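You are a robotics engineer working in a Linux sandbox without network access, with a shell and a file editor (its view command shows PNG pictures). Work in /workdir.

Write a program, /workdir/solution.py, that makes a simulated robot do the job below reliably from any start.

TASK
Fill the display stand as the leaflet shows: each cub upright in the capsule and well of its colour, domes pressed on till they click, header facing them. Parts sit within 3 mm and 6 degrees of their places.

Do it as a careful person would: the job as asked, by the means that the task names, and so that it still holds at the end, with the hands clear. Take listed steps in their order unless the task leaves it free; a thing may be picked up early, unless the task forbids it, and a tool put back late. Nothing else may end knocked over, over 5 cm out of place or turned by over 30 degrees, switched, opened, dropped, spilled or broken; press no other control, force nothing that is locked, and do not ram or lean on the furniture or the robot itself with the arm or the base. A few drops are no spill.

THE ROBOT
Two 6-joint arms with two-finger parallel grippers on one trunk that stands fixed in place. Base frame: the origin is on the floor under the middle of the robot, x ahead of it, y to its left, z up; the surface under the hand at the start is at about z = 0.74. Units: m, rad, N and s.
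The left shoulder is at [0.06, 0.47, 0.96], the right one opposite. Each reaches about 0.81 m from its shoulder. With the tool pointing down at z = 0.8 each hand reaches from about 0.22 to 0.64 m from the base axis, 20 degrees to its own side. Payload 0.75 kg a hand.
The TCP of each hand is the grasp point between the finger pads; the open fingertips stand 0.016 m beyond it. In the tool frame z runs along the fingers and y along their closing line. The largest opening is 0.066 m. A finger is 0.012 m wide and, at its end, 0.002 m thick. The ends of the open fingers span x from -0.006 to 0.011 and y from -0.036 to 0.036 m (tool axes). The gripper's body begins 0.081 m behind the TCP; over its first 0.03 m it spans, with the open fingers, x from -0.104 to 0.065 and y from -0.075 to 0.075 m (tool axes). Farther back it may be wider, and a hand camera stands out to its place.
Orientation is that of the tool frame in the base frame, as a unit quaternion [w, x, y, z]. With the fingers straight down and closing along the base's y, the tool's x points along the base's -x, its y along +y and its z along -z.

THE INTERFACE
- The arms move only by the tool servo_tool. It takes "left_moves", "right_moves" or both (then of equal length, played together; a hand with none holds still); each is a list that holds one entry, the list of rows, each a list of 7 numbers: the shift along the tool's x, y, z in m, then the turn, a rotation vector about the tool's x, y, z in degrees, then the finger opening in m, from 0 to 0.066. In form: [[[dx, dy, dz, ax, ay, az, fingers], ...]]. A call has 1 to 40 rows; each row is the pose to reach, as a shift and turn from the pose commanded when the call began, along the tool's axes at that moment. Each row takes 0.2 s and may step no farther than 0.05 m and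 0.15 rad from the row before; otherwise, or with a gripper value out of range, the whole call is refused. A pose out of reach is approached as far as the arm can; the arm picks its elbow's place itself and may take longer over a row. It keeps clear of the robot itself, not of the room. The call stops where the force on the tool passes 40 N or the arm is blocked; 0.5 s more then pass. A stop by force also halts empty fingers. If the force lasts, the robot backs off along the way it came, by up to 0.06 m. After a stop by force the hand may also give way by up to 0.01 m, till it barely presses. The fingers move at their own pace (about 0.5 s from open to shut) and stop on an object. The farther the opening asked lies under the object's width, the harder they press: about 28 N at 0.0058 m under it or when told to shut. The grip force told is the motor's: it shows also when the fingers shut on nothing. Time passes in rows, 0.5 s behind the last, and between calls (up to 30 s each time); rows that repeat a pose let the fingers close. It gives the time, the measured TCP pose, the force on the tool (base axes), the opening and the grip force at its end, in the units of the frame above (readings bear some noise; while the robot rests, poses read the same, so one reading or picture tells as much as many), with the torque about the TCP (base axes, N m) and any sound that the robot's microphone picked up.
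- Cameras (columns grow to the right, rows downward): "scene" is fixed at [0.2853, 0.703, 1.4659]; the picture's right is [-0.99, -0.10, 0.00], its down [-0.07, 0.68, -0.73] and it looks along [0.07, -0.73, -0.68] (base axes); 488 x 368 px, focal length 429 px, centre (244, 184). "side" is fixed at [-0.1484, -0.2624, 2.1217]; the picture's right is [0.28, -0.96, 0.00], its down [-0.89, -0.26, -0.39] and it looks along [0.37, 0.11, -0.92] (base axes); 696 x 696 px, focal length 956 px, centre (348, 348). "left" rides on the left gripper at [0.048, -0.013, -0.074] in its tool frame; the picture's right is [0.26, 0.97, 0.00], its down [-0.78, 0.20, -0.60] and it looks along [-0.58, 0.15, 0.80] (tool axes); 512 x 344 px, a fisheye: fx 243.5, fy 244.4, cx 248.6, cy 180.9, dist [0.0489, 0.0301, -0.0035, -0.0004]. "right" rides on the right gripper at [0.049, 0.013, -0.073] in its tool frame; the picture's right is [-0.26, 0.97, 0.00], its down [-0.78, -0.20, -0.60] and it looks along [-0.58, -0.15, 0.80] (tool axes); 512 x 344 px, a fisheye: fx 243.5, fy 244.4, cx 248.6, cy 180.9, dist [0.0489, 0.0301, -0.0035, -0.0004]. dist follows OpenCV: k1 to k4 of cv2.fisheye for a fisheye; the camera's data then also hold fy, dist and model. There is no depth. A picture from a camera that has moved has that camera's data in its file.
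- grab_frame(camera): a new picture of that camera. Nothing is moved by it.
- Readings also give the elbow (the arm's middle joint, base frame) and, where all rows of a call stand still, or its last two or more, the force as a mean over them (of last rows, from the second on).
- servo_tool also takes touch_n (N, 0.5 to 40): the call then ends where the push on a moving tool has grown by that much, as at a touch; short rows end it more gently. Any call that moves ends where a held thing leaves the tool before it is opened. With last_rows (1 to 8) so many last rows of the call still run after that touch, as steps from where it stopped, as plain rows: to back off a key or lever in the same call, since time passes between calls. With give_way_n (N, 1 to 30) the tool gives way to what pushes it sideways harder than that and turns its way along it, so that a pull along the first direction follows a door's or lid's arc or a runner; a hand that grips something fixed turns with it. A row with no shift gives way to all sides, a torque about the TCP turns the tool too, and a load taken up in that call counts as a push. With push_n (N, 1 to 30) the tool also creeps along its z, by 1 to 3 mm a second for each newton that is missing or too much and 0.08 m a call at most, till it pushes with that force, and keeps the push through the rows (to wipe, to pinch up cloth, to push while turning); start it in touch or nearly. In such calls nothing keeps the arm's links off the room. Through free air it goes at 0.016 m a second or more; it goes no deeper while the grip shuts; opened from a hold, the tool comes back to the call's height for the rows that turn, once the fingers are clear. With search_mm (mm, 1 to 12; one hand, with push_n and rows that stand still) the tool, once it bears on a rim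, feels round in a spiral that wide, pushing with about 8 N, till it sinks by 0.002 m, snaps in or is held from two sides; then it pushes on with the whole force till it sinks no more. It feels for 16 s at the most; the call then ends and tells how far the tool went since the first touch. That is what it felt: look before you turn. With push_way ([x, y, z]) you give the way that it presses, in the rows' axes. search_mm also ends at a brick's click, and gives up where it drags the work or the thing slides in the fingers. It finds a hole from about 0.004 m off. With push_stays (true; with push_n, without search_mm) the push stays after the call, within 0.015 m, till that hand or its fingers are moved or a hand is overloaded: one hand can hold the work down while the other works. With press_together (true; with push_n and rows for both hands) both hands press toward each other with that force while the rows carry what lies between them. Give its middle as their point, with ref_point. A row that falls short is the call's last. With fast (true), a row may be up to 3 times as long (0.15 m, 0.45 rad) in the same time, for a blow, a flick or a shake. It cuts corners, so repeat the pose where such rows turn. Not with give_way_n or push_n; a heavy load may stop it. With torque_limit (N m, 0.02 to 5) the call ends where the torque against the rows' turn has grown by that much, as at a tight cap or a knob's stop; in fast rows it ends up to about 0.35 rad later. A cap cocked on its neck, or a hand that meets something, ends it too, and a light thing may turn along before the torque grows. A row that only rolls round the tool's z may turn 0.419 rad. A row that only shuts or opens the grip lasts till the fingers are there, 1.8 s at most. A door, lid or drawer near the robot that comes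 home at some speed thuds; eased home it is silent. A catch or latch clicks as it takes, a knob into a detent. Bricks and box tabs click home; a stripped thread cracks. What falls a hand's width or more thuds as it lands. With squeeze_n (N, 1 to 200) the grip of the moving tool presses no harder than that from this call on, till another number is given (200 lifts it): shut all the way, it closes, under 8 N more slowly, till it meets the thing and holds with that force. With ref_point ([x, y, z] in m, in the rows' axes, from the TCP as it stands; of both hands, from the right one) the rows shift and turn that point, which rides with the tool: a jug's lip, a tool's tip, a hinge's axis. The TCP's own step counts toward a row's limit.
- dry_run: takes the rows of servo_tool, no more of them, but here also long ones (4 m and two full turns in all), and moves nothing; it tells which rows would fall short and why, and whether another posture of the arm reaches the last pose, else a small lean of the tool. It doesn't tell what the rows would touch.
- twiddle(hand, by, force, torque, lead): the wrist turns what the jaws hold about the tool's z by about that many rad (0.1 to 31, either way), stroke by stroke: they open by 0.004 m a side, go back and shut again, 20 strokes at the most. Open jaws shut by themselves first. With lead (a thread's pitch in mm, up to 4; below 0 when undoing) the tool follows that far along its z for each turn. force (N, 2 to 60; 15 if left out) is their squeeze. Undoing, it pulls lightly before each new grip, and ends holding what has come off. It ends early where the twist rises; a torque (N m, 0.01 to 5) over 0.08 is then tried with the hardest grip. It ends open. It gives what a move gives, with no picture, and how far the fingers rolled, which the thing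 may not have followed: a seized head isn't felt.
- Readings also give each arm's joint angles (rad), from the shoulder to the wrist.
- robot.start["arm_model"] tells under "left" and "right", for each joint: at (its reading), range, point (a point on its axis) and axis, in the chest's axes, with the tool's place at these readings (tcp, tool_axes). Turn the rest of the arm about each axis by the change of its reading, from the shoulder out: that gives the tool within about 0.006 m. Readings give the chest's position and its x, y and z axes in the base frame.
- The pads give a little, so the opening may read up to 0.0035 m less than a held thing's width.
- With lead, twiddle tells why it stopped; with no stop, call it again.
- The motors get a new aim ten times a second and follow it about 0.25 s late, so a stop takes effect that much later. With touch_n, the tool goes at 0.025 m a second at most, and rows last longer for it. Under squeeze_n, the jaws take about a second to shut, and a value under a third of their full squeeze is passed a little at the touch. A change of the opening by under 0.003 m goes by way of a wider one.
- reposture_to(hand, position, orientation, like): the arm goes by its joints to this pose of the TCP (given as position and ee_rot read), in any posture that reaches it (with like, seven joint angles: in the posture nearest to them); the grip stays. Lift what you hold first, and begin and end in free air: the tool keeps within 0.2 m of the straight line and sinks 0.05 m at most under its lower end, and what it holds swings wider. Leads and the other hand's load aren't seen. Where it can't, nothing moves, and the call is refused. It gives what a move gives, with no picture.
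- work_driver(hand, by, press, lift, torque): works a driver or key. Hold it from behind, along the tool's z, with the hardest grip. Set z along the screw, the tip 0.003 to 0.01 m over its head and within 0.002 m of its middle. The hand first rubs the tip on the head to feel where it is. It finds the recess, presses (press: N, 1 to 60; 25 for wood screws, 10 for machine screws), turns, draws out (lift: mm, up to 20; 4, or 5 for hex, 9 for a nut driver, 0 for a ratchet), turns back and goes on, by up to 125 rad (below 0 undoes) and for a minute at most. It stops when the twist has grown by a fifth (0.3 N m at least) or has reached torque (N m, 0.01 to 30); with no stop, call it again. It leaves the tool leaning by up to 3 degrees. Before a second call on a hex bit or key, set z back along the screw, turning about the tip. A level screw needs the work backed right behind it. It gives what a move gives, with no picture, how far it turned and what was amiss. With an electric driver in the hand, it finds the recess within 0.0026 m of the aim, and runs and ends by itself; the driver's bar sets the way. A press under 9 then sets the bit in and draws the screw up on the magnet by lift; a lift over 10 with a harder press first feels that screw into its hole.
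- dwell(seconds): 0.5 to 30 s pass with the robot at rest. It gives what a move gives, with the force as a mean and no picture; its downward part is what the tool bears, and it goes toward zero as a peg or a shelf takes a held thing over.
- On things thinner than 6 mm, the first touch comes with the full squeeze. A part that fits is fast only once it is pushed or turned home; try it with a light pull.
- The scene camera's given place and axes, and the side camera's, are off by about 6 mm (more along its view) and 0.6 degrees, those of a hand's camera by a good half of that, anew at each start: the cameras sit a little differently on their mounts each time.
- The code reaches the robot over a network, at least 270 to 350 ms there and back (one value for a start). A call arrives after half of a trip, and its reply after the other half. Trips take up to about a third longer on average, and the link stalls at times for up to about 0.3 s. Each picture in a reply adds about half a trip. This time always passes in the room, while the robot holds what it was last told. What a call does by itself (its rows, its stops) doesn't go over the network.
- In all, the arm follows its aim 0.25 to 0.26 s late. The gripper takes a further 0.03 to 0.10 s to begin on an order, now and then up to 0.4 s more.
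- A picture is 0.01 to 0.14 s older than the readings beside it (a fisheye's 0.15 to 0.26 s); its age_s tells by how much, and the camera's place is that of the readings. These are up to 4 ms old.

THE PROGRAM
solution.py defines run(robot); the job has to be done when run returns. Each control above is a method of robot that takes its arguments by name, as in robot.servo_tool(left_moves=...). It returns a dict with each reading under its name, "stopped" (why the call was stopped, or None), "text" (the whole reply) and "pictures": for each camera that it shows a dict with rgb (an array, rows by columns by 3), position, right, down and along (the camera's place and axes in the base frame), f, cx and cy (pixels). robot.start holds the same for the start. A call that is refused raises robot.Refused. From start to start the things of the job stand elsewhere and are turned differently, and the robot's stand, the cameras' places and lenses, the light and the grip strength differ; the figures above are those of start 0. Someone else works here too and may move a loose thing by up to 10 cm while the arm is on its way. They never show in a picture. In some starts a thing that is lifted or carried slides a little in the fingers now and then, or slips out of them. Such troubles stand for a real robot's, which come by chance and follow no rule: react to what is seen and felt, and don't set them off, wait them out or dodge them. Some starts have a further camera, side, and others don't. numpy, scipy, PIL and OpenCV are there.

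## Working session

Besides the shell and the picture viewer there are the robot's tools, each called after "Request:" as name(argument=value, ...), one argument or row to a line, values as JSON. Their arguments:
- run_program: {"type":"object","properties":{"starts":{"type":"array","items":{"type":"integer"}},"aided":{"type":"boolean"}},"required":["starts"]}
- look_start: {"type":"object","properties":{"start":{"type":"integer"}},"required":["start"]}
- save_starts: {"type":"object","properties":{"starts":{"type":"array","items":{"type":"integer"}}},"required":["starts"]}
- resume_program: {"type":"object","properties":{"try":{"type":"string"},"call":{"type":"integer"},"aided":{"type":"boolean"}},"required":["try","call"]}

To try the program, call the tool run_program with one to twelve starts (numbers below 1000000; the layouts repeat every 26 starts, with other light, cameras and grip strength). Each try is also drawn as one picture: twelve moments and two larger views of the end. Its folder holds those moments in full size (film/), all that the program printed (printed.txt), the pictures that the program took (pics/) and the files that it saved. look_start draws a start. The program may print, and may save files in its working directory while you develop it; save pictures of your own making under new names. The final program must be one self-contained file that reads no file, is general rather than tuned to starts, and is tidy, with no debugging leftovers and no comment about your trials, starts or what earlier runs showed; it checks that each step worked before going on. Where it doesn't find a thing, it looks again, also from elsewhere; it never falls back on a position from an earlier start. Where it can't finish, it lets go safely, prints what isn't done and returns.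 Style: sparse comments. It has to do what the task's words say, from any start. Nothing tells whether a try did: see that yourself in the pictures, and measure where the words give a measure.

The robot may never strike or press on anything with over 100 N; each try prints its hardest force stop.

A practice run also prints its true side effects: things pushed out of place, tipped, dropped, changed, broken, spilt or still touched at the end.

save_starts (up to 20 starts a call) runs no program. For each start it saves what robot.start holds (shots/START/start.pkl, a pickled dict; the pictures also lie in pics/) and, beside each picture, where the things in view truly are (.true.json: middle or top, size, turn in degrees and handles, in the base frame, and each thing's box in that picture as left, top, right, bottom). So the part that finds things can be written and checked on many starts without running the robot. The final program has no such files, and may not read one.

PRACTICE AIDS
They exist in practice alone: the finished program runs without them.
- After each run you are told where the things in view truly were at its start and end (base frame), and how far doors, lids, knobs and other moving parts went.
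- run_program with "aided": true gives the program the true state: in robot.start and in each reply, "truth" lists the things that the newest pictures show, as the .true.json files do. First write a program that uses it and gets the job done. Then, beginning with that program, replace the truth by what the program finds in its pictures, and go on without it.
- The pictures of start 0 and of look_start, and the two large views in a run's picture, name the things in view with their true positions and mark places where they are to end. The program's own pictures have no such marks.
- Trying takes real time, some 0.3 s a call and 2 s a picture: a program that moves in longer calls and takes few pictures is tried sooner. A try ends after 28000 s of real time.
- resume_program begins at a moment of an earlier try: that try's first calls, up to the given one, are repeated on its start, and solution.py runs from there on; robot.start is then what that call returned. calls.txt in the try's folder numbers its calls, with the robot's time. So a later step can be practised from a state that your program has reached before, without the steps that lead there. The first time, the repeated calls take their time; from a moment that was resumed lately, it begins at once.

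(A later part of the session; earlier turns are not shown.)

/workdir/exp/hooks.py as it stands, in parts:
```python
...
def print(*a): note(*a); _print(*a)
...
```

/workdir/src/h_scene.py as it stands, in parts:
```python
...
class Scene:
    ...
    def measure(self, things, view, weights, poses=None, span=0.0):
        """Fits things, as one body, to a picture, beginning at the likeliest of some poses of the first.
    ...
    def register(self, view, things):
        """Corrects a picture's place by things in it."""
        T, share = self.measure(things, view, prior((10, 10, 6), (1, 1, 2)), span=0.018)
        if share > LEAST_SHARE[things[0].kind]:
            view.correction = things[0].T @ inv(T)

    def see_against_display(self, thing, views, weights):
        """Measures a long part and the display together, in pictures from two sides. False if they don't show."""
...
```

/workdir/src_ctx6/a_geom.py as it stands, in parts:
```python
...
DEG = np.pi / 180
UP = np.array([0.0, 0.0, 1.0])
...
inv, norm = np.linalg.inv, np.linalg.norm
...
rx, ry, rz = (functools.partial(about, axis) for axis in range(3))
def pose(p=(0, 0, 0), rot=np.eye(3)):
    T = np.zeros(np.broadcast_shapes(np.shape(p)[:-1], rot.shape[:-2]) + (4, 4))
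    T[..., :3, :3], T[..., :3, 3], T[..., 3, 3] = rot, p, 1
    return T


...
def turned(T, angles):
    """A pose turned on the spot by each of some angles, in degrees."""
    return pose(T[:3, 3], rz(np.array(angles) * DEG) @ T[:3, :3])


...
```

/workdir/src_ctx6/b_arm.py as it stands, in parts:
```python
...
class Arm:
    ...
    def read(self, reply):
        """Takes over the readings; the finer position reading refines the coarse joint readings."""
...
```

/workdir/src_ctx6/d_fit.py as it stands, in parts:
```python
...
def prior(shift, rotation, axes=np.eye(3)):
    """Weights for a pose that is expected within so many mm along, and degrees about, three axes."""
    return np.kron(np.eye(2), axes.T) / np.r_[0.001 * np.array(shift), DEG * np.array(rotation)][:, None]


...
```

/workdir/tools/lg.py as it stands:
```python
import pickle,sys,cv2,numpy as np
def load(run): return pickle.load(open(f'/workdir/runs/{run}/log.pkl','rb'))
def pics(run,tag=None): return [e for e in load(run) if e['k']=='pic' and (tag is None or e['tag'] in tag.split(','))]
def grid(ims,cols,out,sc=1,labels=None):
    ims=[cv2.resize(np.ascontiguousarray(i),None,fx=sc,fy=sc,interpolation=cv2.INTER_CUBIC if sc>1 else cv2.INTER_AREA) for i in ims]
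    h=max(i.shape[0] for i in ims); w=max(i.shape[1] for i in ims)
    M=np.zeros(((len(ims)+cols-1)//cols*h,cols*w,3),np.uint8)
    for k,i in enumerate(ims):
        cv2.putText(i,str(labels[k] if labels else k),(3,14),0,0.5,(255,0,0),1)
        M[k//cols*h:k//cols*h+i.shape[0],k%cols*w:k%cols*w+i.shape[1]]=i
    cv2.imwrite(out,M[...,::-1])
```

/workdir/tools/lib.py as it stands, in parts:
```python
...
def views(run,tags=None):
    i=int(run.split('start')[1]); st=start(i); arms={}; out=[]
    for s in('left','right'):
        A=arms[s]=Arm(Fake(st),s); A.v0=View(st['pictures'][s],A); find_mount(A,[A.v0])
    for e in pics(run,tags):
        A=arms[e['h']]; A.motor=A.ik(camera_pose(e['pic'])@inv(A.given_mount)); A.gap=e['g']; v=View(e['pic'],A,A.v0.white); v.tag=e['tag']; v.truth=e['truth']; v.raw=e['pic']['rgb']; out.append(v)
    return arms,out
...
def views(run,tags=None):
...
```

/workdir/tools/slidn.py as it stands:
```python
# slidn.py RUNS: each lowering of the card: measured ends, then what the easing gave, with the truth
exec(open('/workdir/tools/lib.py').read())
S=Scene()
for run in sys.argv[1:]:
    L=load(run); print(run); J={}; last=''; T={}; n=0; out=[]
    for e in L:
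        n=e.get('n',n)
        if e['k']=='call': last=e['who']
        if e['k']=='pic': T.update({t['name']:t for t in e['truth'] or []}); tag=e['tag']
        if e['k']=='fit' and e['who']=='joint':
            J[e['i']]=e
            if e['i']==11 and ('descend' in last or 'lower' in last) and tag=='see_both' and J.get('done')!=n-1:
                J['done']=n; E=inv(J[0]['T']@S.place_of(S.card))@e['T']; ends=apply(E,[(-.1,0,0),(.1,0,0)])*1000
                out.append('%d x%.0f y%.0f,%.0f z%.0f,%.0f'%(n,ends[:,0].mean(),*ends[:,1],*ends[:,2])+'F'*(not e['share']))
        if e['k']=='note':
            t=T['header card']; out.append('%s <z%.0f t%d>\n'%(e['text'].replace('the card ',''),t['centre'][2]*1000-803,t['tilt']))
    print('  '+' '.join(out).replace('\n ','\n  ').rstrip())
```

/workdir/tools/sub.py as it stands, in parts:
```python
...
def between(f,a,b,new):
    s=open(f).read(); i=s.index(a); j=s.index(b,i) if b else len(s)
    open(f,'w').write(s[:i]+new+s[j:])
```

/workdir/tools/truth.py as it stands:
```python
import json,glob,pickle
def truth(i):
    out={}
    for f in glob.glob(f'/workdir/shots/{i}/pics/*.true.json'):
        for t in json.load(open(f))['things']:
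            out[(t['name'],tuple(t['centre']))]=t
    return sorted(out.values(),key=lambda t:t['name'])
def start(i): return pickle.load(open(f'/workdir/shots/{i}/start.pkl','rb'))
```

Request:
run_program(
  starts=[4,9,19,22],
)

```text
start 4: the program ran to its end; ended at 283 s after 84 calls; force stops 0; side effects: none; picture: runs/031_start4/film.png
truly, at the start (base frame, m): display stand middle [0.555, 0.171, 0.759], turned -123.0 degrees; well insert middle [0.348, 0.384, 0.747], turned -96.0 degrees; header card middle [0.586, 0.47, 0.801], turned -102.0 degrees; pink capsule cup middle [0.497, -0.294, 0.751], turned 84.0 degrees; pink cub middle [0.685, 0.486, 0.758], turned -60.0 degrees; blue capsule cup middle [0.443, 0.007, 0.751], turned 44.0 degrees; blue cub middle [0.323, 0.236, 0.758], turned 107.0 degrees; yellow capsule cup middle [0.298, -0.139, 0.751], turned -150.0 degrees; yellow cub middle [0.387, 0.532, 0.758], turned -162.0 degrees; capsule dome middle [0.361, 0.108, 0.755], turned -156.0 degrees; capsule dome middle [0.585, -0.108, 0.759], turned 131.0 degrees; capsule dome middle [0.396, -0.275, 0.755], turned -72.0 degrees; cub tray middle [0.47, 0.4, 0.748], turned -90.0 degrees; card holder middle [0.585, 0.47, 0.752], turned -102.0 degrees; capsule tray middle [0.49, -0.15, 0.748], turned -90.0 degrees; leaflet middle [0.812, 0.114, 0.873], turned -83.0 degrees
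truly, at the end (base frame, m): display stand middle [0.555, 0.171, 0.759], turned -123.0 degrees; well insert middle [0.348, 0.384, 0.747], turned -96.0 degrees; header card middle [0.586, 0.47, 0.801], turned -102.0 degrees; pink capsule cup middle [0.497, -0.294, 0.751], turned 84.0 degrees; pink cub middle [0.685, 0.486, 0.758], turned -60.0 degrees; blue capsule cup middle [0.443, 0.007, 0.751], turned 44.0 degrees; blue cub middle [0.323, 0.236, 0.758], turned 107.0 degrees; yellow capsule cup middle [0.298, -0.139, 0.751], turned -150.0 degrees; yellow cub middle [0.387, 0.532, 0.758], turned -162.0 degrees; capsule dome middle [0.361, 0.108, 0.755], turned -156.0 degrees; capsule dome middle [0.585, -0.108, 0.759], turned 131.0 degrees; capsule dome middle [0.396, -0.275, 0.755], turned -72.0 degrees; capsule tray middle [0.49, -0.15, 0.748], turned -90.0 degrees; leaflet middle [0.812, 0.114, 0.873], turned -83.0 degrees; cub tray middle [0.47, 0.4, 0.748], turned -90.0 degrees
0 J3 46 -5.4  1.1 -17.0 r1.5 |  1.0 -0.8 -1.5 r0.2 | -0.2  1.1  0.3 r0.2 | -0.2 -0.7 -1.1 r0.1 | -0.2  0.1  1.2 r0.2 | >-0.3 -0.4 -4.6 | >-0.4  0.1 -13.2
0 J3 64 -7.1  0.1 -15.4 r1.4 |  0.6  0.0  1.2 r0.2 | -0.1  0.7 -0.1 r0.2 |  0.1 -1.6 -0.7 r0.2 |  0.4  0.9  1.4 r0.2 | > 0.2  0.5 -4.6 | > 0.0  0.5 -10.6
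0 J3 85 -4.2 -1.5 -10.7 r0.9 |  1.4 -0.1  0.1 r0.2 | -0.1  0.1  1.5 r0.2 | -0.3 -0.7 -1.2 r0.2 | -0.6  0.4  0.7 r0.3 | > 0.3 -0.1 -6.1 | > 0.1 -0.0 -12.0
0 J3 47 -4.5 -1.0 -14.8 r1.6 |  0.2 -0.3  1.0 r0.1 | -0.5  1.7 -0.9 r0.2 |  0.5 -1.2  0.2 r0.2 |  0.6 -0.1  1.0 r0.2 | >-0.7 -0.8 -7.1 | >-0.4 -0.2 -11.1
0 J3 50 -2.3  3.7 -13.2 r1.6 | -1.2  0.3 -0.9 r0.2 |  1.3 -0.2  0.6 r0.1 | -1.1 -0.7  2.4 r0.3 |  0.6  1.3 -2.0 r0.1 | >-1.2  1.1 -7.9 | >-1.0  0.9 -13.9
0 J3 47 -1.8  5.5 -17.1 r1.7 |  0.9 -0.3  1.0 r0.1 | -0.9  0.2 -0.7 r0.1 |  0.8  0.7 -0.3 r0.2 | -1.4 -0.1  0.7 r0.4 | > 0.0  0.4 -5.4 | >-0.4  0.4 -9.9
0 J3 72  0.3  4.5 -9.8 r1.2 | -0.8  0.1 -0.0 r0.2 |  0.1  0.3  1.5 r0.3 |  0.4  0.0 -1.7 r0.5 | -1.3  0.2  0.7 r0.1 | >-0.1 -0.2 -5.6 | > 0.2 -0.0 -11.8
0 J3 59  0.6  5.2 -14.0 r1.2 | -0.0  0.3  0.3 r0.1 | -0.1 -0.6 -0.4 r0.1 |  0.1  0.3  0.0 r0.0 | -0.4  0.2  0.3 r0.0 | > 0.2 -0.0 -5.6 | > 0.4  0.1 -10.7
calls 84 cpu 4 t 282.9 MB 167

start 9: the program ran to its end; ended at 285 s after 84 calls; force stops 0; side effects: none; picture: runs/031_start9/film.png
truly, at the start (base frame, m): display stand middle [0.515, -0.025, 0.759], turned -88.0 degrees; well insert middle [0.356, 0.018, 0.747], turned -91.0 degrees; header card middle [0.643, 0.186, 0.801], turned -120.0 degrees; pink capsule cup middle [0.354, -0.178, 0.751], turned -18.0 degrees; pink cub middle [0.63, 0.001, 0.758], turned -162.0 degrees; blue capsule cup middle [0.49, -0.3, 0.755], turned 12.0 degrees; blue cub middle [0.416, 0.363, 0.758], turned -161.0 degrees; yellow capsule cup middle [0.352, -0.485, 0.751], turned -12.0 degrees; yellow cub middle [0.482, 0.356, 0.758], turned 149.0 degrees; capsule dome middle [0.299, -0.294, 0.755], turned 62.0 degrees; capsule dome middle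 [0.492, -0.486, 0.755], turned 149.0 degrees; capsule dome middle [0.693, -0.35, 0.755], turned 77.0 degrees; capsule tray middle [0.49, -0.35, 0.748], turned -90.0 degrees; cub tray middle [0.47, 0.2, 0.748], turned -90.0 degrees; card holder middle [0.642, 0.187, 0.752], turned -120.0 degrees
truly, at the end (base frame, m): display stand middle [0.515, -0.025, 0.759], turned -88.0 degrees; well insert middle [0.356, 0.018, 0.747], turned -91.0 degrees; header card middle [0.643, 0.186, 0.801], turned -120.0 degrees; pink capsule cup middle [0.354, -0.178, 0.751], turned -18.0 degrees; pink cub middle [0.63, 0.001, 0.758], turned -162.0 degrees; blue capsule cup middle [0.49, -0.3, 0.755], turned 12.0 degrees; blue cub middle [0.416, 0.363, 0.758], turned -161.0 degrees; yellow capsule cup middle [0.352, -0.485, 0.751], turned -12.0 degrees; yellow cub middle [0.482, 0.356, 0.758], turned 149.0 degrees; capsule dome middle [0.299, -0.294, 0.755], turned 62.0 degrees; capsule dome middle [0.492, -0.486, 0.755], turned 149.0 degrees; capsule dome middle [0.693, -0.35, 0.755], turned 77.0 degrees; cub tray middle [0.47, 0.2, 0.748], turned -90.0 degrees; card holder middle [0.642, 0.187, 0.752], turned -120.0 degrees; capsule tray middle [0.49, -0.35, 0.748], turned -90.0 degrees; leaflet middle [0.833, -0.079, 0.873], turned -90.0 degrees
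1 J3 46 -6.0  2.2 -17.6 r1.3 |  0.2 -0.2  0.6 r0.3 | -0.6  1.3  2.0 r0.4 |  0.5 -2.1 -1.1 r0.1 |  0.2  1.4 -0.8 r0.1 | >-0.5  1.6 -6.2 | >-0.9  1.8 -12.5
1 J3 64 -6.0  0.9 -14.6 r1.3 | -0.2  0.4 -0.4 r0.2 |  0.0 -0.0  1.3 r0.2 |  0.1 -0.5 -0.3 r0.1 | -0.4  0.6 -0.2 r0.2 | > 0.2  0.3 -5.9 | > 1.0  0.6 -11.7
1 J3 86 -4.6 -0.1 -10.8 r0.9 |  0.3 -1.8 -0.9 r0.6 |  0.2  2.2  0.9 r0.3 | -0.3 -1.7 -0.3 r0.2 |  0.3  1.3  0.6 r0.3 | > 0.0  0.4 -7.2 | >-0.1 -0.1 -12.2
1 J3 47 -3.8 -0.1 -11.6 r1.2 |  0.9 -0.5  0.5 r0.1 | -0.7 -0.3 -1.6 r0.4 | -0.5 -0.1 -0.6 r0.4 |  0.8  0.3 -0.7 r0.4 | >-0.2 -0.1 -5.6 | >-0.4 -0.0 -12.8
1 J3 52 -2.0  2.1 -9.8 r1.0 | -0.2  1.6 -3.5 r0.5 |  0.8 -0.0  1.0 r0.4 | -1.9 -0.5 -0.5 r0.5 |  0.8  0.1  1.2 r0.4 | > 0.7  0.0 -5.5 | >-0.2  0.5 -12.3
1 J3 48 -1.2  2.9 -16.3 r1.1 |  0.3 -0.1  0.7 r0.4 |  1.5  0.6 -0.9 r0.4 | -1.4 -1.4  1.9 r0.3 | -0.0  1.3 -2.9 r0.4 | > 0.3  0.3 -8.0 | > 0.5 -0.1 -14.2
1 J3 73 -1.5  3.8 -8.0 r1.0 | -0.6  0.3 -1.8 r0.2 |  0.4 -0.7  1.1 r0.4 | -0.0  0.2 -0.8 r0.2 |  0.2 -0.0  1.4 r0.2 | > 0.3  0.3 -6.1 | > 0.5  0.2 -11.5
1 J3 60  1.7  3.5 -12.5 r0.9 | -0.9  0.7 -0.7 r0.3 |  0.7 -0.2 -1.0 r0.3 | -0.5  0.3  0.4 r0.3 |  0.5 -0.8  1.5 r0.3 | > 0.2 -0.1 -5.5 | > 0.0  0.2 -12.6
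calls 84 cpu 4 t 285.1 MB 167

start 19: the program ran to its end; ended at 286 s after 84 calls; force stops 0; side effects: none; picture: runs/031_start19/film.png
truly, at the start (base frame, m): display stand middle [0.445, 0.037, 0.759], turned -94.0 degrees; well insert middle [0.305, 0.053, 0.747], turned 103.0 degrees; header card middle [0.541, 0.305, 0.801], turned -105.0 degrees; pink capsule cup middle [0.512, -0.192, 0.755], turned 93.0 degrees; pink cub middle [0.6, 0.022, 0.758], turned 28.0 degrees; blue capsule cup middle [0.259, -0.105, 0.751], turned -88.0 degrees; blue cub middle [0.618, 0.201, 0.758], turned -178.0 degrees; yellow capsule cup middle [0.412, -0.233, 0.755], turned 66.0 degrees; yellow cub middle [0.313, 0.189, 0.758], turned 24.0 degrees; capsule dome middle [0.592, -0.095, 0.755], turned -62.0 degrees; capsule dome middle [0.597, -0.359, 0.755], turned -112.0 degrees; capsule dome middle [0.496, -0.385, 0.755], turned -106.0 degrees; cub tray middle [0.42, 0.3, 0.748], turned -90.0 degrees; capsule tray middle [0.44, -0.25, 0.748], turned -90.0 degrees; card holder middle [0.539, 0.305, 0.752], turned -105.0 degrees
truly, at the end (base frame, m): display stand middle [0.445, 0.037, 0.759], turned -94.0 degrees; well insert middle [0.305, 0.053, 0.747], turned 103.0 degrees; header card middle [0.541, 0.305, 0.801], turned -105.0 degrees; pink capsule cup middle [0.512, -0.192, 0.755], turned 93.0 degrees; pink cub middle [0.6, 0.022, 0.758], turned 28.0 degrees; blue capsule cup middle [0.259, -0.105, 0.751], turned -88.0 degrees; blue cub middle [0.618, 0.201, 0.758], turned -178.0 degrees; yellow capsule cup middle [0.412, -0.233, 0.755], turned 66.0 degrees; yellow cub middle [0.313, 0.189, 0.758], turned 24.0 degrees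; capsule dome middle [0.592, -0.095, 0.755], turned -62.0 degrees; capsule dome middle [0.597, -0.359, 0.755], turned -112.0 degrees; capsule dome middle [0.496, -0.385, 0.755], turned -106.0 degrees; capsule tray middle [0.44, -0.25, 0.748], turned -90.0 degrees; cub tray middle [0.42, 0.3, 0.748], turned -90.0 degrees; leaflet middle [0.768, -0.004, 0.873], turned -87.0 degrees; card holder middle [0.539, 0.305, 0.752], turned -105.0 degrees
0 J3 45 -9.0  0.3 -17.7 r1.4 |  0.8 -0.3  1.0 r0.4 | -0.1  0.8 -1.4 r0.2 |  0.7 -1.9  0.3 r0.4 | -1.2  1.0 -0.5 r0.2 | >-0.1  1.0 -5.7 | >-0.3  1.6 -13.3
0 J3 64 -5.3  2.5 -15.5 r1.5 |  0.7 -2.1  2.8 r0.5 | -1.4  0.2 -1.9 r0.5 |  1.4  0.9  2.6 r0.1 | -0.6  0.7 -1.9 r0.2 | > 0.2  0.2 -5.8 | >-0.1  0.4 -11.8
0 J3 85 -2.4 -0.4 -11.2 r0.8 | -1.7 -0.0  1.7 r0.2 |  1.6 -0.2 -1.3 r0.0 |  0.6  0.4  0.1 r0.1 | -1.3  0.3 -0.4 r0.1 | > 0.1  0.6 -5.5 | > 0.1  0.5 -12.2
0 J3 47 -3.4 -0.4 -12.5 r1.0 |  0.7  0.1  0.4 r0.2 | -1.0  0.2 -2.0 r0.2 |  2.5 -0.3  4.8 r0.6 | -1.1 -0.6 -3.0 r0.5 | >-1.0 -0.8 -7.9 | >-0.8 -0.2 -11.7
0 J3 50 -2.1  3.2 -11.8 r1.6 |  0.5  0.1 -1.2 r0.2 | -0.4 -0.1 -0.7 r0.4 |  0.5 -0.2  2.1 r0.1 |  0.8 -0.8  1.3 r0.2 | > 1.0 -0.5 -3.1 | > 1.1 -0.8 -9.0
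0 J3 48  1.2  4.9 -17.7 r1.8 | -0.0 -0.5  0.7 r0.2 | -0.5  0.2  0.5 r0.2 |  0.1 -0.3  0.9 r0.2 | -0.7 -0.2 -1.5 r0.4 | >-0.6  0.6 -6.9 | >-0.4  0.7 -12.5
0 J3 73 -1.8  4.0 -7.4 r0.7 |  0.3 -1.9 -1.0 r0.1 | -0.2  1.1  0.0 r0.1 | -1.0  0.6  0.6 r0.2 |  1.2  0.5 -1.4 r0.2 | > 0.5  1.1 -6.1 | > 0.7  1.0 -12.5
0 J3 59  2.7  4.3 -12.8 r1.3 |  0.1  1.4  0.3 r0.1 |  0.0 -0.3 -0.9 r0.1 | -0.2 -0.6  0.1 r0.2 | -1.4 -0.3 -0.6 r0.2 | > 0.2  0.1 -6.2 | > 0.1  0.8 -12.0
calls 84 cpu 4 t 285.6 MB 167

start 22: the program ran to its end; ended at 282 s after 84 calls; force stops 0; side effects: none; picture: runs/031_start22/film.png
truly, at the start (base frame, m): display stand middle [0.558, -0.004, 0.759], turned 45.0 degrees; well insert middle [0.37, -0.015, 0.747], turned -93.0 degrees; header card middle [0.615, 0.273, 0.801], turned -100.0 degrees; pink capsule cup middle [0.329, -0.178, 0.751], turned 106.0 degrees; pink cub middle [0.352, 0.204, 0.758], turned -173.0 degrees; blue capsule cup middle [0.615, -0.161, 0.751], turned 72.0 degrees; blue cub middle [0.514, 0.177, 0.762], turned 3.0 degrees; yellow capsule cup middle [0.439, -0.329, 0.755], turned 94.0 degrees; yellow cub middle [0.764, 0.267, 0.758], turned -110.0 degrees; capsule dome middle [0.458, -0.175, 0.755], turned 109.0 degrees; capsule dome middle [0.529, -0.288, 0.759], turned 145.0 degrees; capsule dome middle [0.608, -0.337, 0.759], turned -15.0 degrees; capsule tray middle [0.511, -0.336, 0.748], turned -94.0 degrees; cub tray middle [0.494, 0.24, 0.748], turned -85.0 degrees
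truly, at the end (base frame, m): display stand middle [0.558, -0.004, 0.759], turned 45.0 degrees; well insert middle [0.37, -0.015, 0.747], turned -93.0 degrees; header card middle [0.615, 0.273, 0.801], turned -100.0 degrees; pink capsule cup middle [0.329, -0.178, 0.751], turned 106.0 degrees; pink cub middle [0.352, 0.204, 0.758], turned -173.0 degrees; blue capsule cup middle [0.615, -0.161, 0.751], turned 72.0 degrees; blue cub middle [0.514, 0.177, 0.762], turned 3.0 degrees; yellow capsule cup middle [0.439, -0.329, 0.755], turned 94.0 degrees; yellow cub middle [0.764, 0.267, 0.758], turned -110.0 degrees; capsule dome middle [0.458, -0.175, 0.755], turned 109.0 degrees; capsule dome middle [0.529, -0.288, 0.759], turned 145.0 degrees; capsule dome middle [0.608, -0.337, 0.759], turned -15.0 degrees; cub tray middle [0.494, 0.24, 0.748], turned -85.0 degrees; card holder middle [0.613, 0.273, 0.752], turned -100.0 degrees; capsule tray middle [0.511, -0.336, 0.748], turned -94.0 degrees; leaflet middle [0.816, 0.008, 0.873], turned -95.0 degrees
0 J3 46 -4.2  2.2 -14.9 r0.9 | -1.2 -0.4 -1.4 r0.4 | -0.7 -0.1 -0.3 r0.2 |  1.2  0.1  0.5 r0.3 |  0.2 -0.9 -0.6 r0.4 | > 0.1  0.0 -6.5 | > 0.2  0.2 -12.4
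0 J3 64 -3.9  2.7 -10.4 r1.0 | -0.2 -0.4 -1.6 r0.3 | -0.4 -0.8 -0.3 r0.1 |  0.3  1.2  0.7 r0.2 | -0.5 -0.6  0.6 r0.1 | >-1.0 -0.3 -5.2 | >-0.7  0.4 -11.2
0 J3 86 -3.0  0.1 -11.4 r0.8 |  0.4  0.3 -1.0 r0.1 | -1.2 -1.0  0.4 r0.3 |  0.2  0.5 -0.3 r0.1 |  1.1 -0.1  1.3 r0.2 | >-0.4  0.3 -6.5 | > 0.1  0.5 -11.3
0 J3 45 -2.0  1.1 -13.3 r1.1 | -0.5 -0.6  0.6 r0.2 | -0.0 -0.6  0.1 r0.6 |  0.2  0.1 -1.3 r0.2 | -0.8 -0.1  1.5 r0.2 | > 0.7  0.6 -5.1 | > 0.3  0.5 -10.0
0 J3 51 -0.0  2.5 -10.3 r1.1 | -1.2  0.2 -2.6 r0.4 |  1.1 -0.6  1.1 r0.2 | -0.3 -0.0 -1.4 r0.1 | -0.1 -0.8  2.4 r0.3 | >-0.3  0.6 -6.9 | > 0.6  0.2 -11.5
0 J3 48 -0.6  3.6 -14.2 r1.3 |  1.4  1.1  1.6 r0.3 | -1.2 -0.3 -0.9 r0.2 |  0.2  0.2 -0.6 r0.2 |  0.9 -1.5  3.1 r0.4 | > 1.1 -0.7 -3.1 | > 1.4 -1.2 -7.9
0 J3 73 -0.8  4.6 -10.8 r0.9 |  1.1 -0.3  0.4 r0.1 | -1.2 -0.2 -0.5 r0.1 |  0.5  0.1  0.4 r0.2 |  0.7  0.2  0.4 r0.1 | > 0.1  0.4 -6.9 | > 0.7 -0.1 -12.7
0 J3 59  0.2  2.0 -12.4 r0.9 | -0.4  0.3  1.4 r0.3 | -1.1  0.2 -0.5 r0.3 |  0.5 -0.3 -1.0 r0.2 |  0.5  0.1  1.3 r0.1 | > 0.0  0.1 -5.3 | > 0.1  0.2 -11.3
calls 84 cpu 4 t 282.0 MB 167
```

```bash
cd /workdir; export OMP_NUM_THREADS=1; cat > tools/pickmiss.py <<'E'
# pickmiss.py RUNS: the last miss (mm) before each grip
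exec(open('/workdir/tools/lib.py').read())
for run in sys.argv[1:]:
    L=load(run); out=[]; last=None
    for e in L:
        if e['k']=='steer': last=e
        if e['k']=='send' and 'take' in e['who'] and last and last['n']>=e['n']-3: out.append('%.1f/%.0f'%(norm(last['d'][:2])*1000,last['d'][2]*1000))
    print(run,' '.join(out))
E
python tools/pickmiss.py $(ls runs | grep '^02[89]\|^030'); cat tools/sum.py
```

```text
028_start0 0.8/1 2.0/1 0.6/1 1.3/2 0.6/1 1.2/0 0.9/1 1.5/-2
028_start20 0.9/-0 0.5/0 0.7/0 0.5/1 0.8/1 0.1/0 2.2/1 0.5/0 1.2/-1 0.6/-0 0.8/-1 1.8/0 0.8/0 1.3/6 3.3/3 0.7/6 0.5/-0 2.2/4 3.1/11 4.1/9
028_start22 0.3/1 2.1/-1 1.0/-0 0.8/-1 1.2/-0 1.1/-0 0.9/0 1.1/0
028_start25 0.8/-1 0.9/0 1.9/0 0.4/0 0.4/1
028_start7 0.5/-1 1.0/-0 0.3/1 1.0/2 0.6/0 0.6/-1 0.7/1 2.8/-4 0.5/-0 0.9/-0 0.8/1 0.7/0 0.3/0
028_start9 1.6/-1 0.6/-0 0.9/1 0.3/-0 0.5/-2 1.0/1 0.8/-0 0.4/-0 0.7/0 0.5/-1 1.2/0 1.1/-0 1.0/-5 2.0/1
029_start0 1.0/1 2.2/-1 0.3/1 2.0/0 0.1/1 0.4/1 0.8/-1 0.5/-0 0.5/-0 0.5/0 0.4/1 2.2/-1 1.4/1 2.7/-2
029_start13 0.5/1 0.7/0 1.0/0 0.8/-0 1.3/0 0.4/-0 0.5/0 2.7/-3 0.8/-1 1.0/0 0.5/-0 0.9/-0 1.3/1
029_start17 1.1/1 0.7/0 0.8/-1 0.5/-1 0.5/-0
029_start20 0.3/-0 0.4/0 0.9/-0 0.7/1 0.6/-1 1.4/2 0.8/0 0.5/0 0.4/-1 0.4/-0 0.9/0 0.8/0 0.5/2 0.4/0 0.2/0
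029_start22 0.2/0 2.7/-1 1.3/-1 0.5/-1 0.8/-1 0.7/0 0.8/-0 0.8/0 1.3/-0 0.2/-0 0.7/0 0.7/-0 2.3/-2 1.7/-1 0.7/1 2.0/0
029_start25 
030_start0 0.7/0 1.5/2 0.1/1
030_start16 0.4/-1 1.2/-0 0.9/-1 0.5/0
030_start19 0.7/-1 0.5/3 1.0/-1 0.1/1
030_start20 0.6/-0 1.2/-0 0.6/1 0.3/-1 0.9/0 0.6/-0 0.3/0
030_start22 0.9/0 1.4/1 0.8/-1 2.1/1
030_start4 0.8/1 0.5/1 0.5/1 0.6/-2
030_start5 3.1/-4 1.0/-0 0.7/2 0.8/-0
030_start9 0.8/1 1.4/2 0.2/0 0.4/0 0.3/-0
# sum.py RUNPREFIX: a short account of each run: notes, and the true errors of the parts at the end
exec(open('/workdir/tools/lib.py').read())
for d in sorted(glob.glob('/workdir/runs/'+sys.argv[1]+'*')):
    run=d.split('/')[-1]; L=load(run); print('==',run); n=0; pics_=[e for e in L if e['k']=='pic']; last=None; line=''
    for e in L:
        n=e.get('n',n)
        if e['k']=='pic': last=e
        if e['k']=='call' and e['o'].get('stopped'): print('  ',n,'STOP',e['who'][-2:],e['o']['stopped'][:110])
        if e['k']=='note':
            if e['text'].startswith('capsule'):
                if len(sys.argv)>2: print('  ',n,' '.join(e['text'].split()))
                continue
            if not e['text'].startswith('placed'): print('  ',n,e['text'][:300]); continue
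            w=e['text'].split(); T=last['truth'] or []; st=[t for t in T if t['name']=='display stand']; s=''
            name=' '.join(w[1:w.index([x for x in w if x.startswith('[')][0])]); kind=name.split()[-1]; col=name.split()[0] if ' ' in name else ''
            if st:
                S=Scene(); G=tT(st[0])@S.place_of(Thing(kind,col) if col else getattr(S,kind)); c=Thing(kind).middle(G)
                ts=[t for t in T if t['name'].endswith(kind) and (kind=='dome' or t['name'].startswith(col))]
                if ts:
                    t=min(ts,key=lambda t:norm(t['centre']-c)); dd=(t['centre']-c)*1000
                    s='true %.1f %.1f t%d'%(norm(dd[:2]),dd[2],t['tilt'])+('' if kind in ROUND else ' y%d'%np.degrees(wrap(np.radians(t['yaw'])-yaw_of(G))))
            if len(sys.argv)>2: print('  ',n,' '.join(e['text'][7:].replace('[','').replace(']',' q').split()),'|',s)
```

```bash
cd /workdir; cat src/d_fit.py; sed -n 60,110p src/a_geom.py
```

```text
# ---------------------------------------------------------------- fitting shapes to edges

class Edge:
    """Model points where an image falls outwards, has a thin ridge, or steps either way."""

    def __init__(self, image, points, along, outward, kind="fall"):
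        self.image, self.points, self.kind = image, np.asarray(points, float), kind
        self.along, self.outward = (np.broadcast_to(v, self.points.shape) for v in (along, outward))

    def only(self, keep):
        return Edge(self.image, self.points[keep], self.along[keep], self.outward[keep], self.kind)

    def moved(self, T):
        return Edge(self.image, apply(T, self.points), self.along @ T[:3, :3].T, self.outward @ T[:3, :3].T, self.kind)

    def seen(self, lens, C):
        uv, ahead, out = (lens.project(apply(C, self.points + 1e-4 * d)) for d in (0, self.along, self.outward))
        normal = unit((ahead - uv)[:, ::-1] * (1, -1))
        return uv, normal * np.where(((out - uv) * normal).sum(1) < 0, -1, 1)[:, None]


def joined(edges):
    groups = {}
    for edge in edges:
        groups.setdefault((edge.image, edge.kind), []).append((edge.points, edge.along, edge.outward))
    return [Edge(image, *map(np.concatenate, zip(*parts)), kind) for (image, kind), parts in groups.items()]


def straight(image, a, b, outward, count, margin=0.08, kind="fall"):
    a, b = np.asarray(a, float), np.asarray(b, float)
    return Edge(image, a + np.linspace(margin, 1 - margin, count)[:, None] * (b - a), unit(b - a), outward, kind)


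def around(count):
    a = np.linspace(0, 2 * np.pi, count, endpoint=False)
    return np.c_[np.cos(a), np.sin(a), 0 * a]


def circle(image, centre, radius, count, kind="fall"):
    out = around(count)
    return Edge(image, centre + radius * out, np.cross(UP, out), out, kind)


def lathe(profile, count=72):
    return np.concatenate([r * around(count) + z * UP for r, z in profile])


def outline(image, cloud, eye, count, kind="fall"):
    """The silhouette of a convex cloud of points."""
    view = unit(cloud.mean(0) - eye)
    side = unit(np.cross(view, np.eye(3)[np.abs(view).argmin()]))
    out = around(count) @ np.array([side, np.cross(view, side), view])
    rays = cloud - eye
    points = cloud[((rays @ out.T) / (rays @ view)[:, None]).argmax(0)]
    along = np.cross(view, out)
    return Edge(image, points, along, unit(np.cross(along, points - eye)), kind)


def box_outline(image, boxes, eye, spacing, least, kind="fall"):
    """The silhouette of boxes, each given by two corners."""
    edges = []
    for box, along, (i, j) in itertools.product(boxes, range(3), np.ndindex(2, 2)):
        u, v = (along + 1) % 3, (along + 2) % 3
        out = np.zeros(3)
        out[[u, v]] = 2 * i - 1, 2 * j - 1
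        ends = box.copy()
        ends[:, u], ends[:, v] = box[i, u], box[j, v]
        if ((eye - ends[0]) * out > 0).sum() == 1:
            count = max(int(norm(ends[1] - ends[0]) / spacing) + 1, least)
            edges.append(straight(image, *ends, out, count, 0.5 / count, kind))
    edge = joined(edges)[0]
    reach = (boxes[:, :, None] - eye) / (edge.points + 0.0003 * edge.outward - eye + 1e-12)
    return edge.only(~(reach.min(1).max(-1) < reach.max(1).min(-1)).any(0))


def lumps_outline(names, centres, radii, eye):
    """The silhouettes of each colour in a cluster of ellipsoids."""
    edges, origins = [], (eye - centres) / radii
    for name, centre, radius, e in zip(names, centres, radii, origins):
        side = unit(np.cross(e, np.eye(3)[np.abs(e).argmin()]))
        ring = around(int(8 + 2600 * radius.max())) @ np.array([side, np.cross(unit(e), side), e])
        ring = e / (e @ e) + np.sqrt(max(1 - 1 / (e @ e), 0)) * ring
        points, out = centre + radius * ring, unit(ring / radius)
        rays = (points + 0.0003 * out - eye)[:, None] / radii
        nearest = -(rays * origins).sum(-1) / (rays * rays).sum(-1)
        covered = (norm(origins + nearest[..., None] * rays, axis=-1) < 1) & ((nearest < 1) | (names == name))
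        if name:
            edges.append(Edge(name, points, np.cross(out, points - eye), out).only(~covered.any(1)))
    return joined(edges)


def response(view, edge, uv, normal, width):
    image = view.image(edge.image, 0.6 * width)
    inner, outer = (sample(image, uv + s * width * normal) for s in (-1.5, 1.5))
    if edge.kind == "ridge":
        return 2 * sample(image, uv) - inner - outer
    return inner - outer if edge.kind == "fall" else np.abs(inner - outer)


def trace(view, edges, C, reach, masked=True):
    """Finds the edges within reach pixels. Returns model points, found places, normals and how many were in view."""
    steps = np.arange(-reach - 2, reach + 2.01, 0.5)
    found, in_view = [], 0
    for edge in edges:
        uv, normal = edge.seen(view.lens, C)
        line = uv[:, None] + normal[:, None] * steps[:, None]
        profile = sample(view.image(edge.image), line, cv2.INTER_CUBIC)
        order = 2 if edge.kind == "ridge" else 1
        gain = -5 * ndimage.gaussian_filter1d(profile, 1.0 + order, axis=1, order=order, mode="nearest")
        gain = np.abs(gain) if edge.kind == "step" else gain
        k = (gain * np.exp(-0.5 * (steps / reach) ** 2))[:, 4:-4].argmax(1) + 4
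        a, b, c = (gain[np.arange(len(k)), k + d] for d in (-1, 0, 1))
        shift = steps[k] + 0.25 * np.clip((c - a) / np.maximum(2 * b - a - c, 1e-6), -2, 2)
        place = uv + normal * shift[:, None]
        clear = view.clear(uv) & view.clear(place) if masked else view.lens.inside(uv)
        good = clear & (b > 0.025) & (b > 0.93 * np.maximum(a, c))
        found.append((edge.points[good], place[good], normal[good]))
        in_view += clear.sum()
    return (*map(np.concatenate, zip(*found)), in_view)


def misses(lens, C, traced):
    points, place, normal = traced[:3]
    return ((lens.project(apply(C, points)) - place) * normal).sum(1)


def softened(miss, scale):
    """Residuals whose squares sum to a Cauchy loss, so that stray edges count little."""
    return np.sign(miss) * scale * np.sqrt(np.log1p((miss / scale) ** 2))


def solve(residuals, count, rounds=12):
    return least_squares(residuals, np.zeros(count), x_scale=0.01, method="lm",
                         max_nfev=rounds * (count + 1), xtol=1e-4, ftol=1e-4).x


def finger_edges(gap):
    corners = 0.001 * np.array([(-1.46, 0, 16.45), (8.27, 0, 16.35), (-21.42, 5.44, -40),
                                (8.27, 2.31, 16.35), (15.73, 17.52, -20)])
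    edges = []
    for side in (-1, 1):
        a, b, c, d, e = finger_points(corners, gap, side)
        edges += [straight("dark", a, a + 0.76 * (c - a), (-1, 0, 0), 16), straight("dark", a, b, UP, 7, 0.25),
                  straight("dark", d, d + 0.9 * (e - d), (0, side, 0), 14, 0.11)]
    return joined(edges)


def find_mount(arm, views):
    """Sets where the hand camera truly sits, from the fingertips in its pictures."""
    lens, C = views[0].lens, inv(arm.given_mount)
    shifts = 0.001 * np.array(list(itertools.product(range(-8, 9), range(-8, 9), range(-16, 17))))
    score = 0
    for edge in finger_edges(views[0].gap):
        uv = lens.project(apply(C, edge.points) - shifts[:, None])
        score += np.clip(response(views[0], edge, uv, edge.seen(lens, C)[1], 1.5), -0.3, 0.3).sum(1)
    x = np.r_[shifts[score.argmax()], 0, 0, 0]
    for reach in (4, 3, 2):
        traced = [trace(view, finger_edges(view.gap), inv(twist(x)) @ C, reach, False) for view in views]
        x = x + solve(lambda d: np.concatenate([softened(misses(lens, inv(twist(x + d)) @ C, t), reach / 5)
                                                for t in traced] + [(x + d) / 0.02]), 6)
    arm.mount = arm.given_mount @ twist(x)


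def search(view, shape, poses, span):
    """Shifts each pose on the level to where the shape's edges answer best. Returns them, the best first."""
    step = max(0.0015, span / 12)
    ticks = np.arange(-span, span + step / 2, step)
    shifts, to_camera, found = np.stack(np.meshgrid(ticks, ticks, [0.0]), -1).reshape(-1, 3), inv(view.pose), []
    for T in poses:
        C, score = to_camera @ T, np.zeros(len(shifts))
        width = float(np.clip(np.round(1.6 * step * view.lens.focal[0] / norm(C[:3, 3])) / 2, 1, 4))
        for edge in shape(inv(C)[:3, 3]):
            uv = view.lens.project(apply(C, edge.points) + (shifts @ to_camera[:3, :3].T)[:, None])
            gain = np.clip(response(view, edge, uv, edge.seen(view.lens, C)[1], width), -0.15, 0.15)
            score += (gain * view.clear(uv)).sum(1)
        found.append((score.max(), shifted(T, shifts[score.argmax()])))
    return [T for _, T in sorted(found, key=lambda item: -item[0])]


def prior(shift, rotation, axes=np.eye(3)):
    """Weights for a pose that is expected within so many mm along, and degrees about, three axes."""
    return np.kron(np.eye(2), axes.T) / np.r_[0.001 * np.array(shift), DEG * np.array(rotation)][:, None]


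def fit(views, shapes, poses, weights, reaches=(5, 3, 2)):
    """Refines the poses of shapes on the edges, each held to its first pose by its weights. Views after the first may
    be a little off their places. Returns for each shape its pose, the share of its edges that fit, and those traced."""
    hub = pose(poses[0][:3, 3])
    weights = 0.7 * block_diag(*weights, *[prior((5, 5, 5), (1, 1, 1))] * (len(views) - 1))
    cameras, x = [inv(view.pose) for view in views], np.zeros(6 * (len(poses) + len(views) - 1))

    def sightings(x):
        x = x.reshape(-1, 6)
        slips = [np.eye(4)] + [hub @ twist(d) @ inv(hub) for d in x[len(poses):]]
        return [(view, shape, C @ slip @ displaced(T, d))
                for shape, T, d in zip(shapes, poses, x) for view, C, slip in zip(views, cameras, slips)]

    def all_misses(x):
        return [misses(view.lens, C, t) for (view, _, C), t in zip(sightings(x), traced)]

    for reach in reaches:
        traced = [trace(view, shape(inv(C)[:3, 3]), C, reach) for view, shape, C in sightings(x)]
        x = x + solve(lambda d: np.r_[softened(np.concatenate(all_misses(x + d)), reach / 4), weights @ (x + d)], len(x))
    counts = np.reshape([(np.exp(-miss ** 2).sum(), t[3]) for miss, t in zip(all_misses(x), traced)], (len(poses), -1, 2))
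    return [(displaced(T, d), hits / max(seen, 20), t)
            for T, d, (hits, seen), t in zip(poses, x.reshape(-1, 6), counts.sum(1), traced[::len(views)])]

def twist(x):
    return pose(x[:3], turn(x[3:6]))


def untwist(T):
    return np.r_[T[:3, 3], turn_vector(T[:3, :3])]


def shifted(T, by):
    return pose(T[..., :3, 3] + by, T[..., :3, :3])


def apart(T, other):
    """The shift and the turn from another pose to this one, in base axes."""
    return np.r_[T[:3, 3] - other[:3, 3], turn_vector(T[:3, :3] @ other[:3, :3].T)]


def displaced(T, by):
    return pose(T[:3, 3] + by[:3], turn(by[3:]) @ T[:3, :3])


def turned(T, angles):
    """A pose turned on the spot by each of some angles, in degrees."""
    return pose(T[:3, 3], rz(np.array(angles) * DEG) @ T[:3, :3])


def yaw_of(T):
    return np.arctan2(T[1, 0], T[0, 0])


def levelled(T):
    return pose(T[:3, 3], rz(yaw_of(T)))


def tilt_of(T):
    return np.arccos(np.clip(T[2, 2], -1, 1))


def wrap(a):
    return (a + np.pi) % (2 * np.pi) - np.pi


def unit(v):
    return v / (norm(v, axis=-1, keepdims=True) + 1e-12)


def pointing(heading, lean=0.0):
    """Tool axes: fingers down and leaning towards heading, the camera behind them."""
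    return rz(heading) @ ry(np.pi - lean)
```

```bash
cd /workdir; export OMP_NUM_THREADS=1; cat tools/refit.py; python tools/slidn.py 030_start19 030_start20 030_start22; cat tools/ims.py
```

```text
exec(open('/workdir/tools/lib.py').read())
def setup(run,n):
    L=load(run); arms,V=views(run); P=[e for e in L if e['k']=='pic']
    e,v=[(e,v) for e,v in zip(P,V) if e['n']==n][0]; v.arm.offset=e['off']; S=Scene()
    for t,s in zip(S.things,e['state']): t.T,t.mounted=s[2],bool(s[3])
    return S,v,e
030_start19
  79 x2 y6,7 z31,31 105 x7 y-2,2 z16,33 117 x-1 y-5,-4 z20,20 137 x7 y-1,3 z13,33 would not go into its seat <z22 t6>
  168 x7 y-2,3 z20,33 180 x-0 y-2,0 z18,16 slid [3.4 0.8 0.9 0.1] <z0 t0>
  placed card [ 1.9  0.   0.4 -0.4] <z0 t0>
  229 x9 y2,6 z20,33 248 x5 y0,6 z19,33 274 x12 y2,7 z16,35 296 x2 y6,7 z31,30 would not go into its seat <z30 t1>
  323 x6 y-0,5 z28,37 337 x4 y-1,2 z22,33 366 x-1 y-3,-3 z22,25 397 x6 y7,10 z40,33 would not go into its seat <z34 t2>
  429 x7 y2,6 z9,34 474 x-11 y-9,-8 z33,33 507 x-2 y-19,-28 z10,17 could not be made out in the hand <z14 t0>
  573 x-1 y6,8 z30,27 600 x-0 y1,2 z20,16 slid [0.9 0.  1.8 0.7] <z0 t0>
  placed card [ 1.2  0.   0.8 -0.5] <z0 t0>
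  670 x6 y-2,3 z32,20 716 x7 y-0,3 z29,27 759 x10 y7,8 z32,30 could not be made out in the hand <z42 t2>
  could not be made out in the hand <z55 t1>
  827 x8 y5,4 z31,44 could not be made out in the hand <z42 t1>
  could not be made out in the hand <z71 t1>
  could not be made out in the hand <z53 t5>
  could not be made out in the hand <z76 t5>
  could not be made out in the hand <z55 t8>
  could not be made out in the hand <z80 t7>
  could not be put in place <z80 t7>
030_start20
  100 x-3 y0,1 z31,32 114 x-2 y1,1 z28,21 slid [ 9.4 17.4  7.2 -1.8] <z14 t7>
  151 x0 y7,3 z30,32 171 x-1 y6,4 z28,32 would not go into its seat <z29 t1>
  193 x-1 y1,-2 z28,26 slid [ 5.6 14.   7.7 -2.2] <z13 t8>
  could not be made out in the hand <z30 t9>
  246 x1 y-0,-1 z20,22 slid [ 2.9  0.8  1.  -1.3] <z0 t0>
  placed card [ 0.2  0.   0.2 -0. ] <z0 t0>
  310 x-0 y0,0 z18,21 slid [ 0.2  0.   0.7 -0.1] <z0 t0>
  placed card [3.7 1.6 2.6 0.2] <z0 t0>
  does not sit right <z0 t0>
  369 x3 y-1,2 z25,28 399 x-1 y2,-1 z31,26 422 x6 y1,5 z27,31 444 x3 y5,7 z32,30 would not go into its seat <z30 t1>
  485 x0 y-0,1 z24,26 slid [1.1 0.  0.6 0.4] <z0 t0>
  placed card [3.1 0.7 1.4 1.4] <z0 t0>
  does not sit right <z0 t0>
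  528 x2 y0,-6 z23,25 558 x0 y7,3 z29,32 575 x1 y1,-4 z21,23 599 x-1 y8,4 z31,31 would not go into its seat <z31 t0>
  626 x0 y-0,-0 z20,19 slid [ 3.4  0.1  3.2 -0.3] <z0 t2>
  placed card [3.  0.  3.1 0.1] <z0 t2>
  does not sit right <z0 t2>
  684 x4 y-0,3 z26,29 705 x1 y0,-4 z18,30 721 x3 y6,7 z30,31 740 x4 y4,7 z33,32 would not go into its seat <z31 t0>
  780 x3 y0,3 z27,28 810 x2 y-0,-1 z21,28 slid [ 4.6 12.6  5.9  0.2] <z12 t5>
  834 x1 y-2,-1 z25,28 slid [ 5.7 15.4  6.6  0.8] <z14 t7>
  856 x1 y-0,-0 z24,24 slid [3.7 1.8 2.2 0.6] <z0 t0>
  placed card [ 6.8  3.   0.8 -0. ] <z0 t0>
  does not sit right <z0 t0>
  895 x-4 y7,4 z30,32 907 x1 y1,-3 z22,24 slid [ 3.6  0.8  1.4 -1.7] <z0 t1>
  placed card [ 2.2  0.5  1.  -1.5] <z0 t0>
  does not sit right <z0 t0>
  could not be put in place <z0 t0>
030_start22
  83 x4 y2,1 z21,27 116 x2 y0,1 z19,23 slid [ 5.3 12.7  6.5  0.1] <z14 t7>
  143 x-1 y-0,-1 z21,20 slid [3.1 0.  0.4 0.1] <z0 t0>
  placed card [2.  0.7 1.2 0.6] <z0 t0>
  200 x-1 y-1,-0 z19,20 slid [ 1.1  0.1  0.1 -0. ] <z0 t0>
  placed card [1.  0.  0.5 0.2] <z0 t0>
  is not in the right hand <z-1 t16>
  was not found <z0 t2>
  could not be put in place <z0 t2>
# ims.py RUN from to [scale] [cols]: pictures with fitted models drawn
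exec(open('/workdir/tools/lib.py').read())
run=[r.split('/')[-1] for r in glob.glob('/workdir/runs/'+sys.argv[1]+'*')][0]; L=load(run)
want=set()
for a in sys.argv[2].split(','):
    a=a.split('-'); want|=set(range(int(a[0]),int(a[-1])+1))
sc=float(sys.argv[3]) if len(sys.argv)>3 else 1; cols=int(sys.argv[4]) if len(sys.argv)>4 else 3; plain=len(sys.argv)>5
arms,V=views(run); P=[e for e in L if e['k']=='pic']; ims=[]; lab=[]
for e,v in zip(P,V):
    if e['n'] not in want: continue
    v.arm.offset=e['off']; im=show(v,sc)
    for g in L:
        if g['k']=='fit' and g['n']==e['n'] and not plain:
            t=Thing(*e['state'][g['i']][:2],g['T'])
            for ed in t.edges(apply(inv(t.T),v.pose[:3,3])): dots(im,v.project(apply(t.T,ed.points)),sc,r=1 if sc>1.2 else 0)
    ims.append(im); lab.append('%d %s'%(e['n'],e['tag']))
grid(ims,cols,'/workdir/v/a.png',1,lab)
```

```bash
cd /workdir; export OMP_NUM_THREADS=1; cp -r src src_ctx7; cat tools/sub.py; python - <<'E'
import sys; sys.path.insert(0,'tools')
from sub import *
between('src/h_scene.py','''        if len(views) > 1:
            self.register(views[1], self.display)''','''        else:
            poses = turned(thing.T, range(0, 360, 10)''','''        if len(views) > 1:
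            self.register(views[1], self.display)
            weights = prior((4, 4, 4), (2, 2, 2))
            if thing is self.card:
                weights = prior((1, 0.2, 4), (1.5, 2, 0.1), thing.T[:3, :3])
                stuck = [thing.T @ pose(z * UP, ry(a * DEG)) for z in np.arange(0, 0.03, 0.006) for a in (0, -4, 4)]
                thing.T, _ = self.measure([thing], views[1], weights, stuck)
            seen = self.see_against_display(thing, views, weights)
''')
E
grep -n "def error_of" -A22 src/h_scene.py
```

```text
def sub(f,*pairs):
    s=open(f).read()
    for a,b in pairs:
        assert s.count(a)==1,(f,a,s.count(a))
        s=s.replace(a,b)
    open(f,'w').write(s)
def between(f,a,b,new):
    s=open(f).read(); i=s.index(a); j=s.index(b,i) if b else len(s)
    open(f,'w').write(s[:i]+new+s[j:])
183:    def error_of(self, thing, views):
184-        """How far a part is off its seat: mm sideways and in height, degrees of tilt and of turn. None if it isn't there."""
185-        thing.T = self.goal_of(thing)
186-        if len(views) > 1:
187-            self.register(views[1], self.display)
188-            weights = prior((4, 4, 4), (2, 2, 2))
189-            if thing is self.card:
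190-                weights = prior((1, 0.2, 4), (1.5, 2, 0.1), thing.T[:3, :3])
191-                stuck = [thing.T @ pose(z * UP, ry(a * DEG)) for z in np.arange(0, 0.03, 0.006) for a in (0, -4, 4)]
192-                thing.T, _ = self.measure([thing], views[1], weights, stuck)
193-            seen = self.see_against_display(thing, views, weights)
194-        else:
195-            poses = turned(thing.T, range(0, 360, 10) if thing.kind == "cub" else [0])
196-            thing.T, share = self.measure([thing], views[0], prior((2, 2, 1.5), (5, 5, 12)), poses, 0.003)
197-            seen = share > LEAST_SHARE[thing.kind]
198-        error = apart(thing.T, self.goal_of(thing))
199-        middle = 1000 * (thing.middle() - thing.middle(self.goal_of(thing)))
200-        return np.array([norm(middle[:2]), max(middle[2], 0), norm(error[3:5]) / DEG, error[5] / DEG]) if seen else None
201-
202-    def see_held(self, arm, view):
203-        """Measures how a thing sits between the fingers, where it may have slid. False if it can't be made out."""
204-        thing, hand = arm.held, arm.tcp
205-        shifts, turns, slides = IN_HAND[thing.kind]
```

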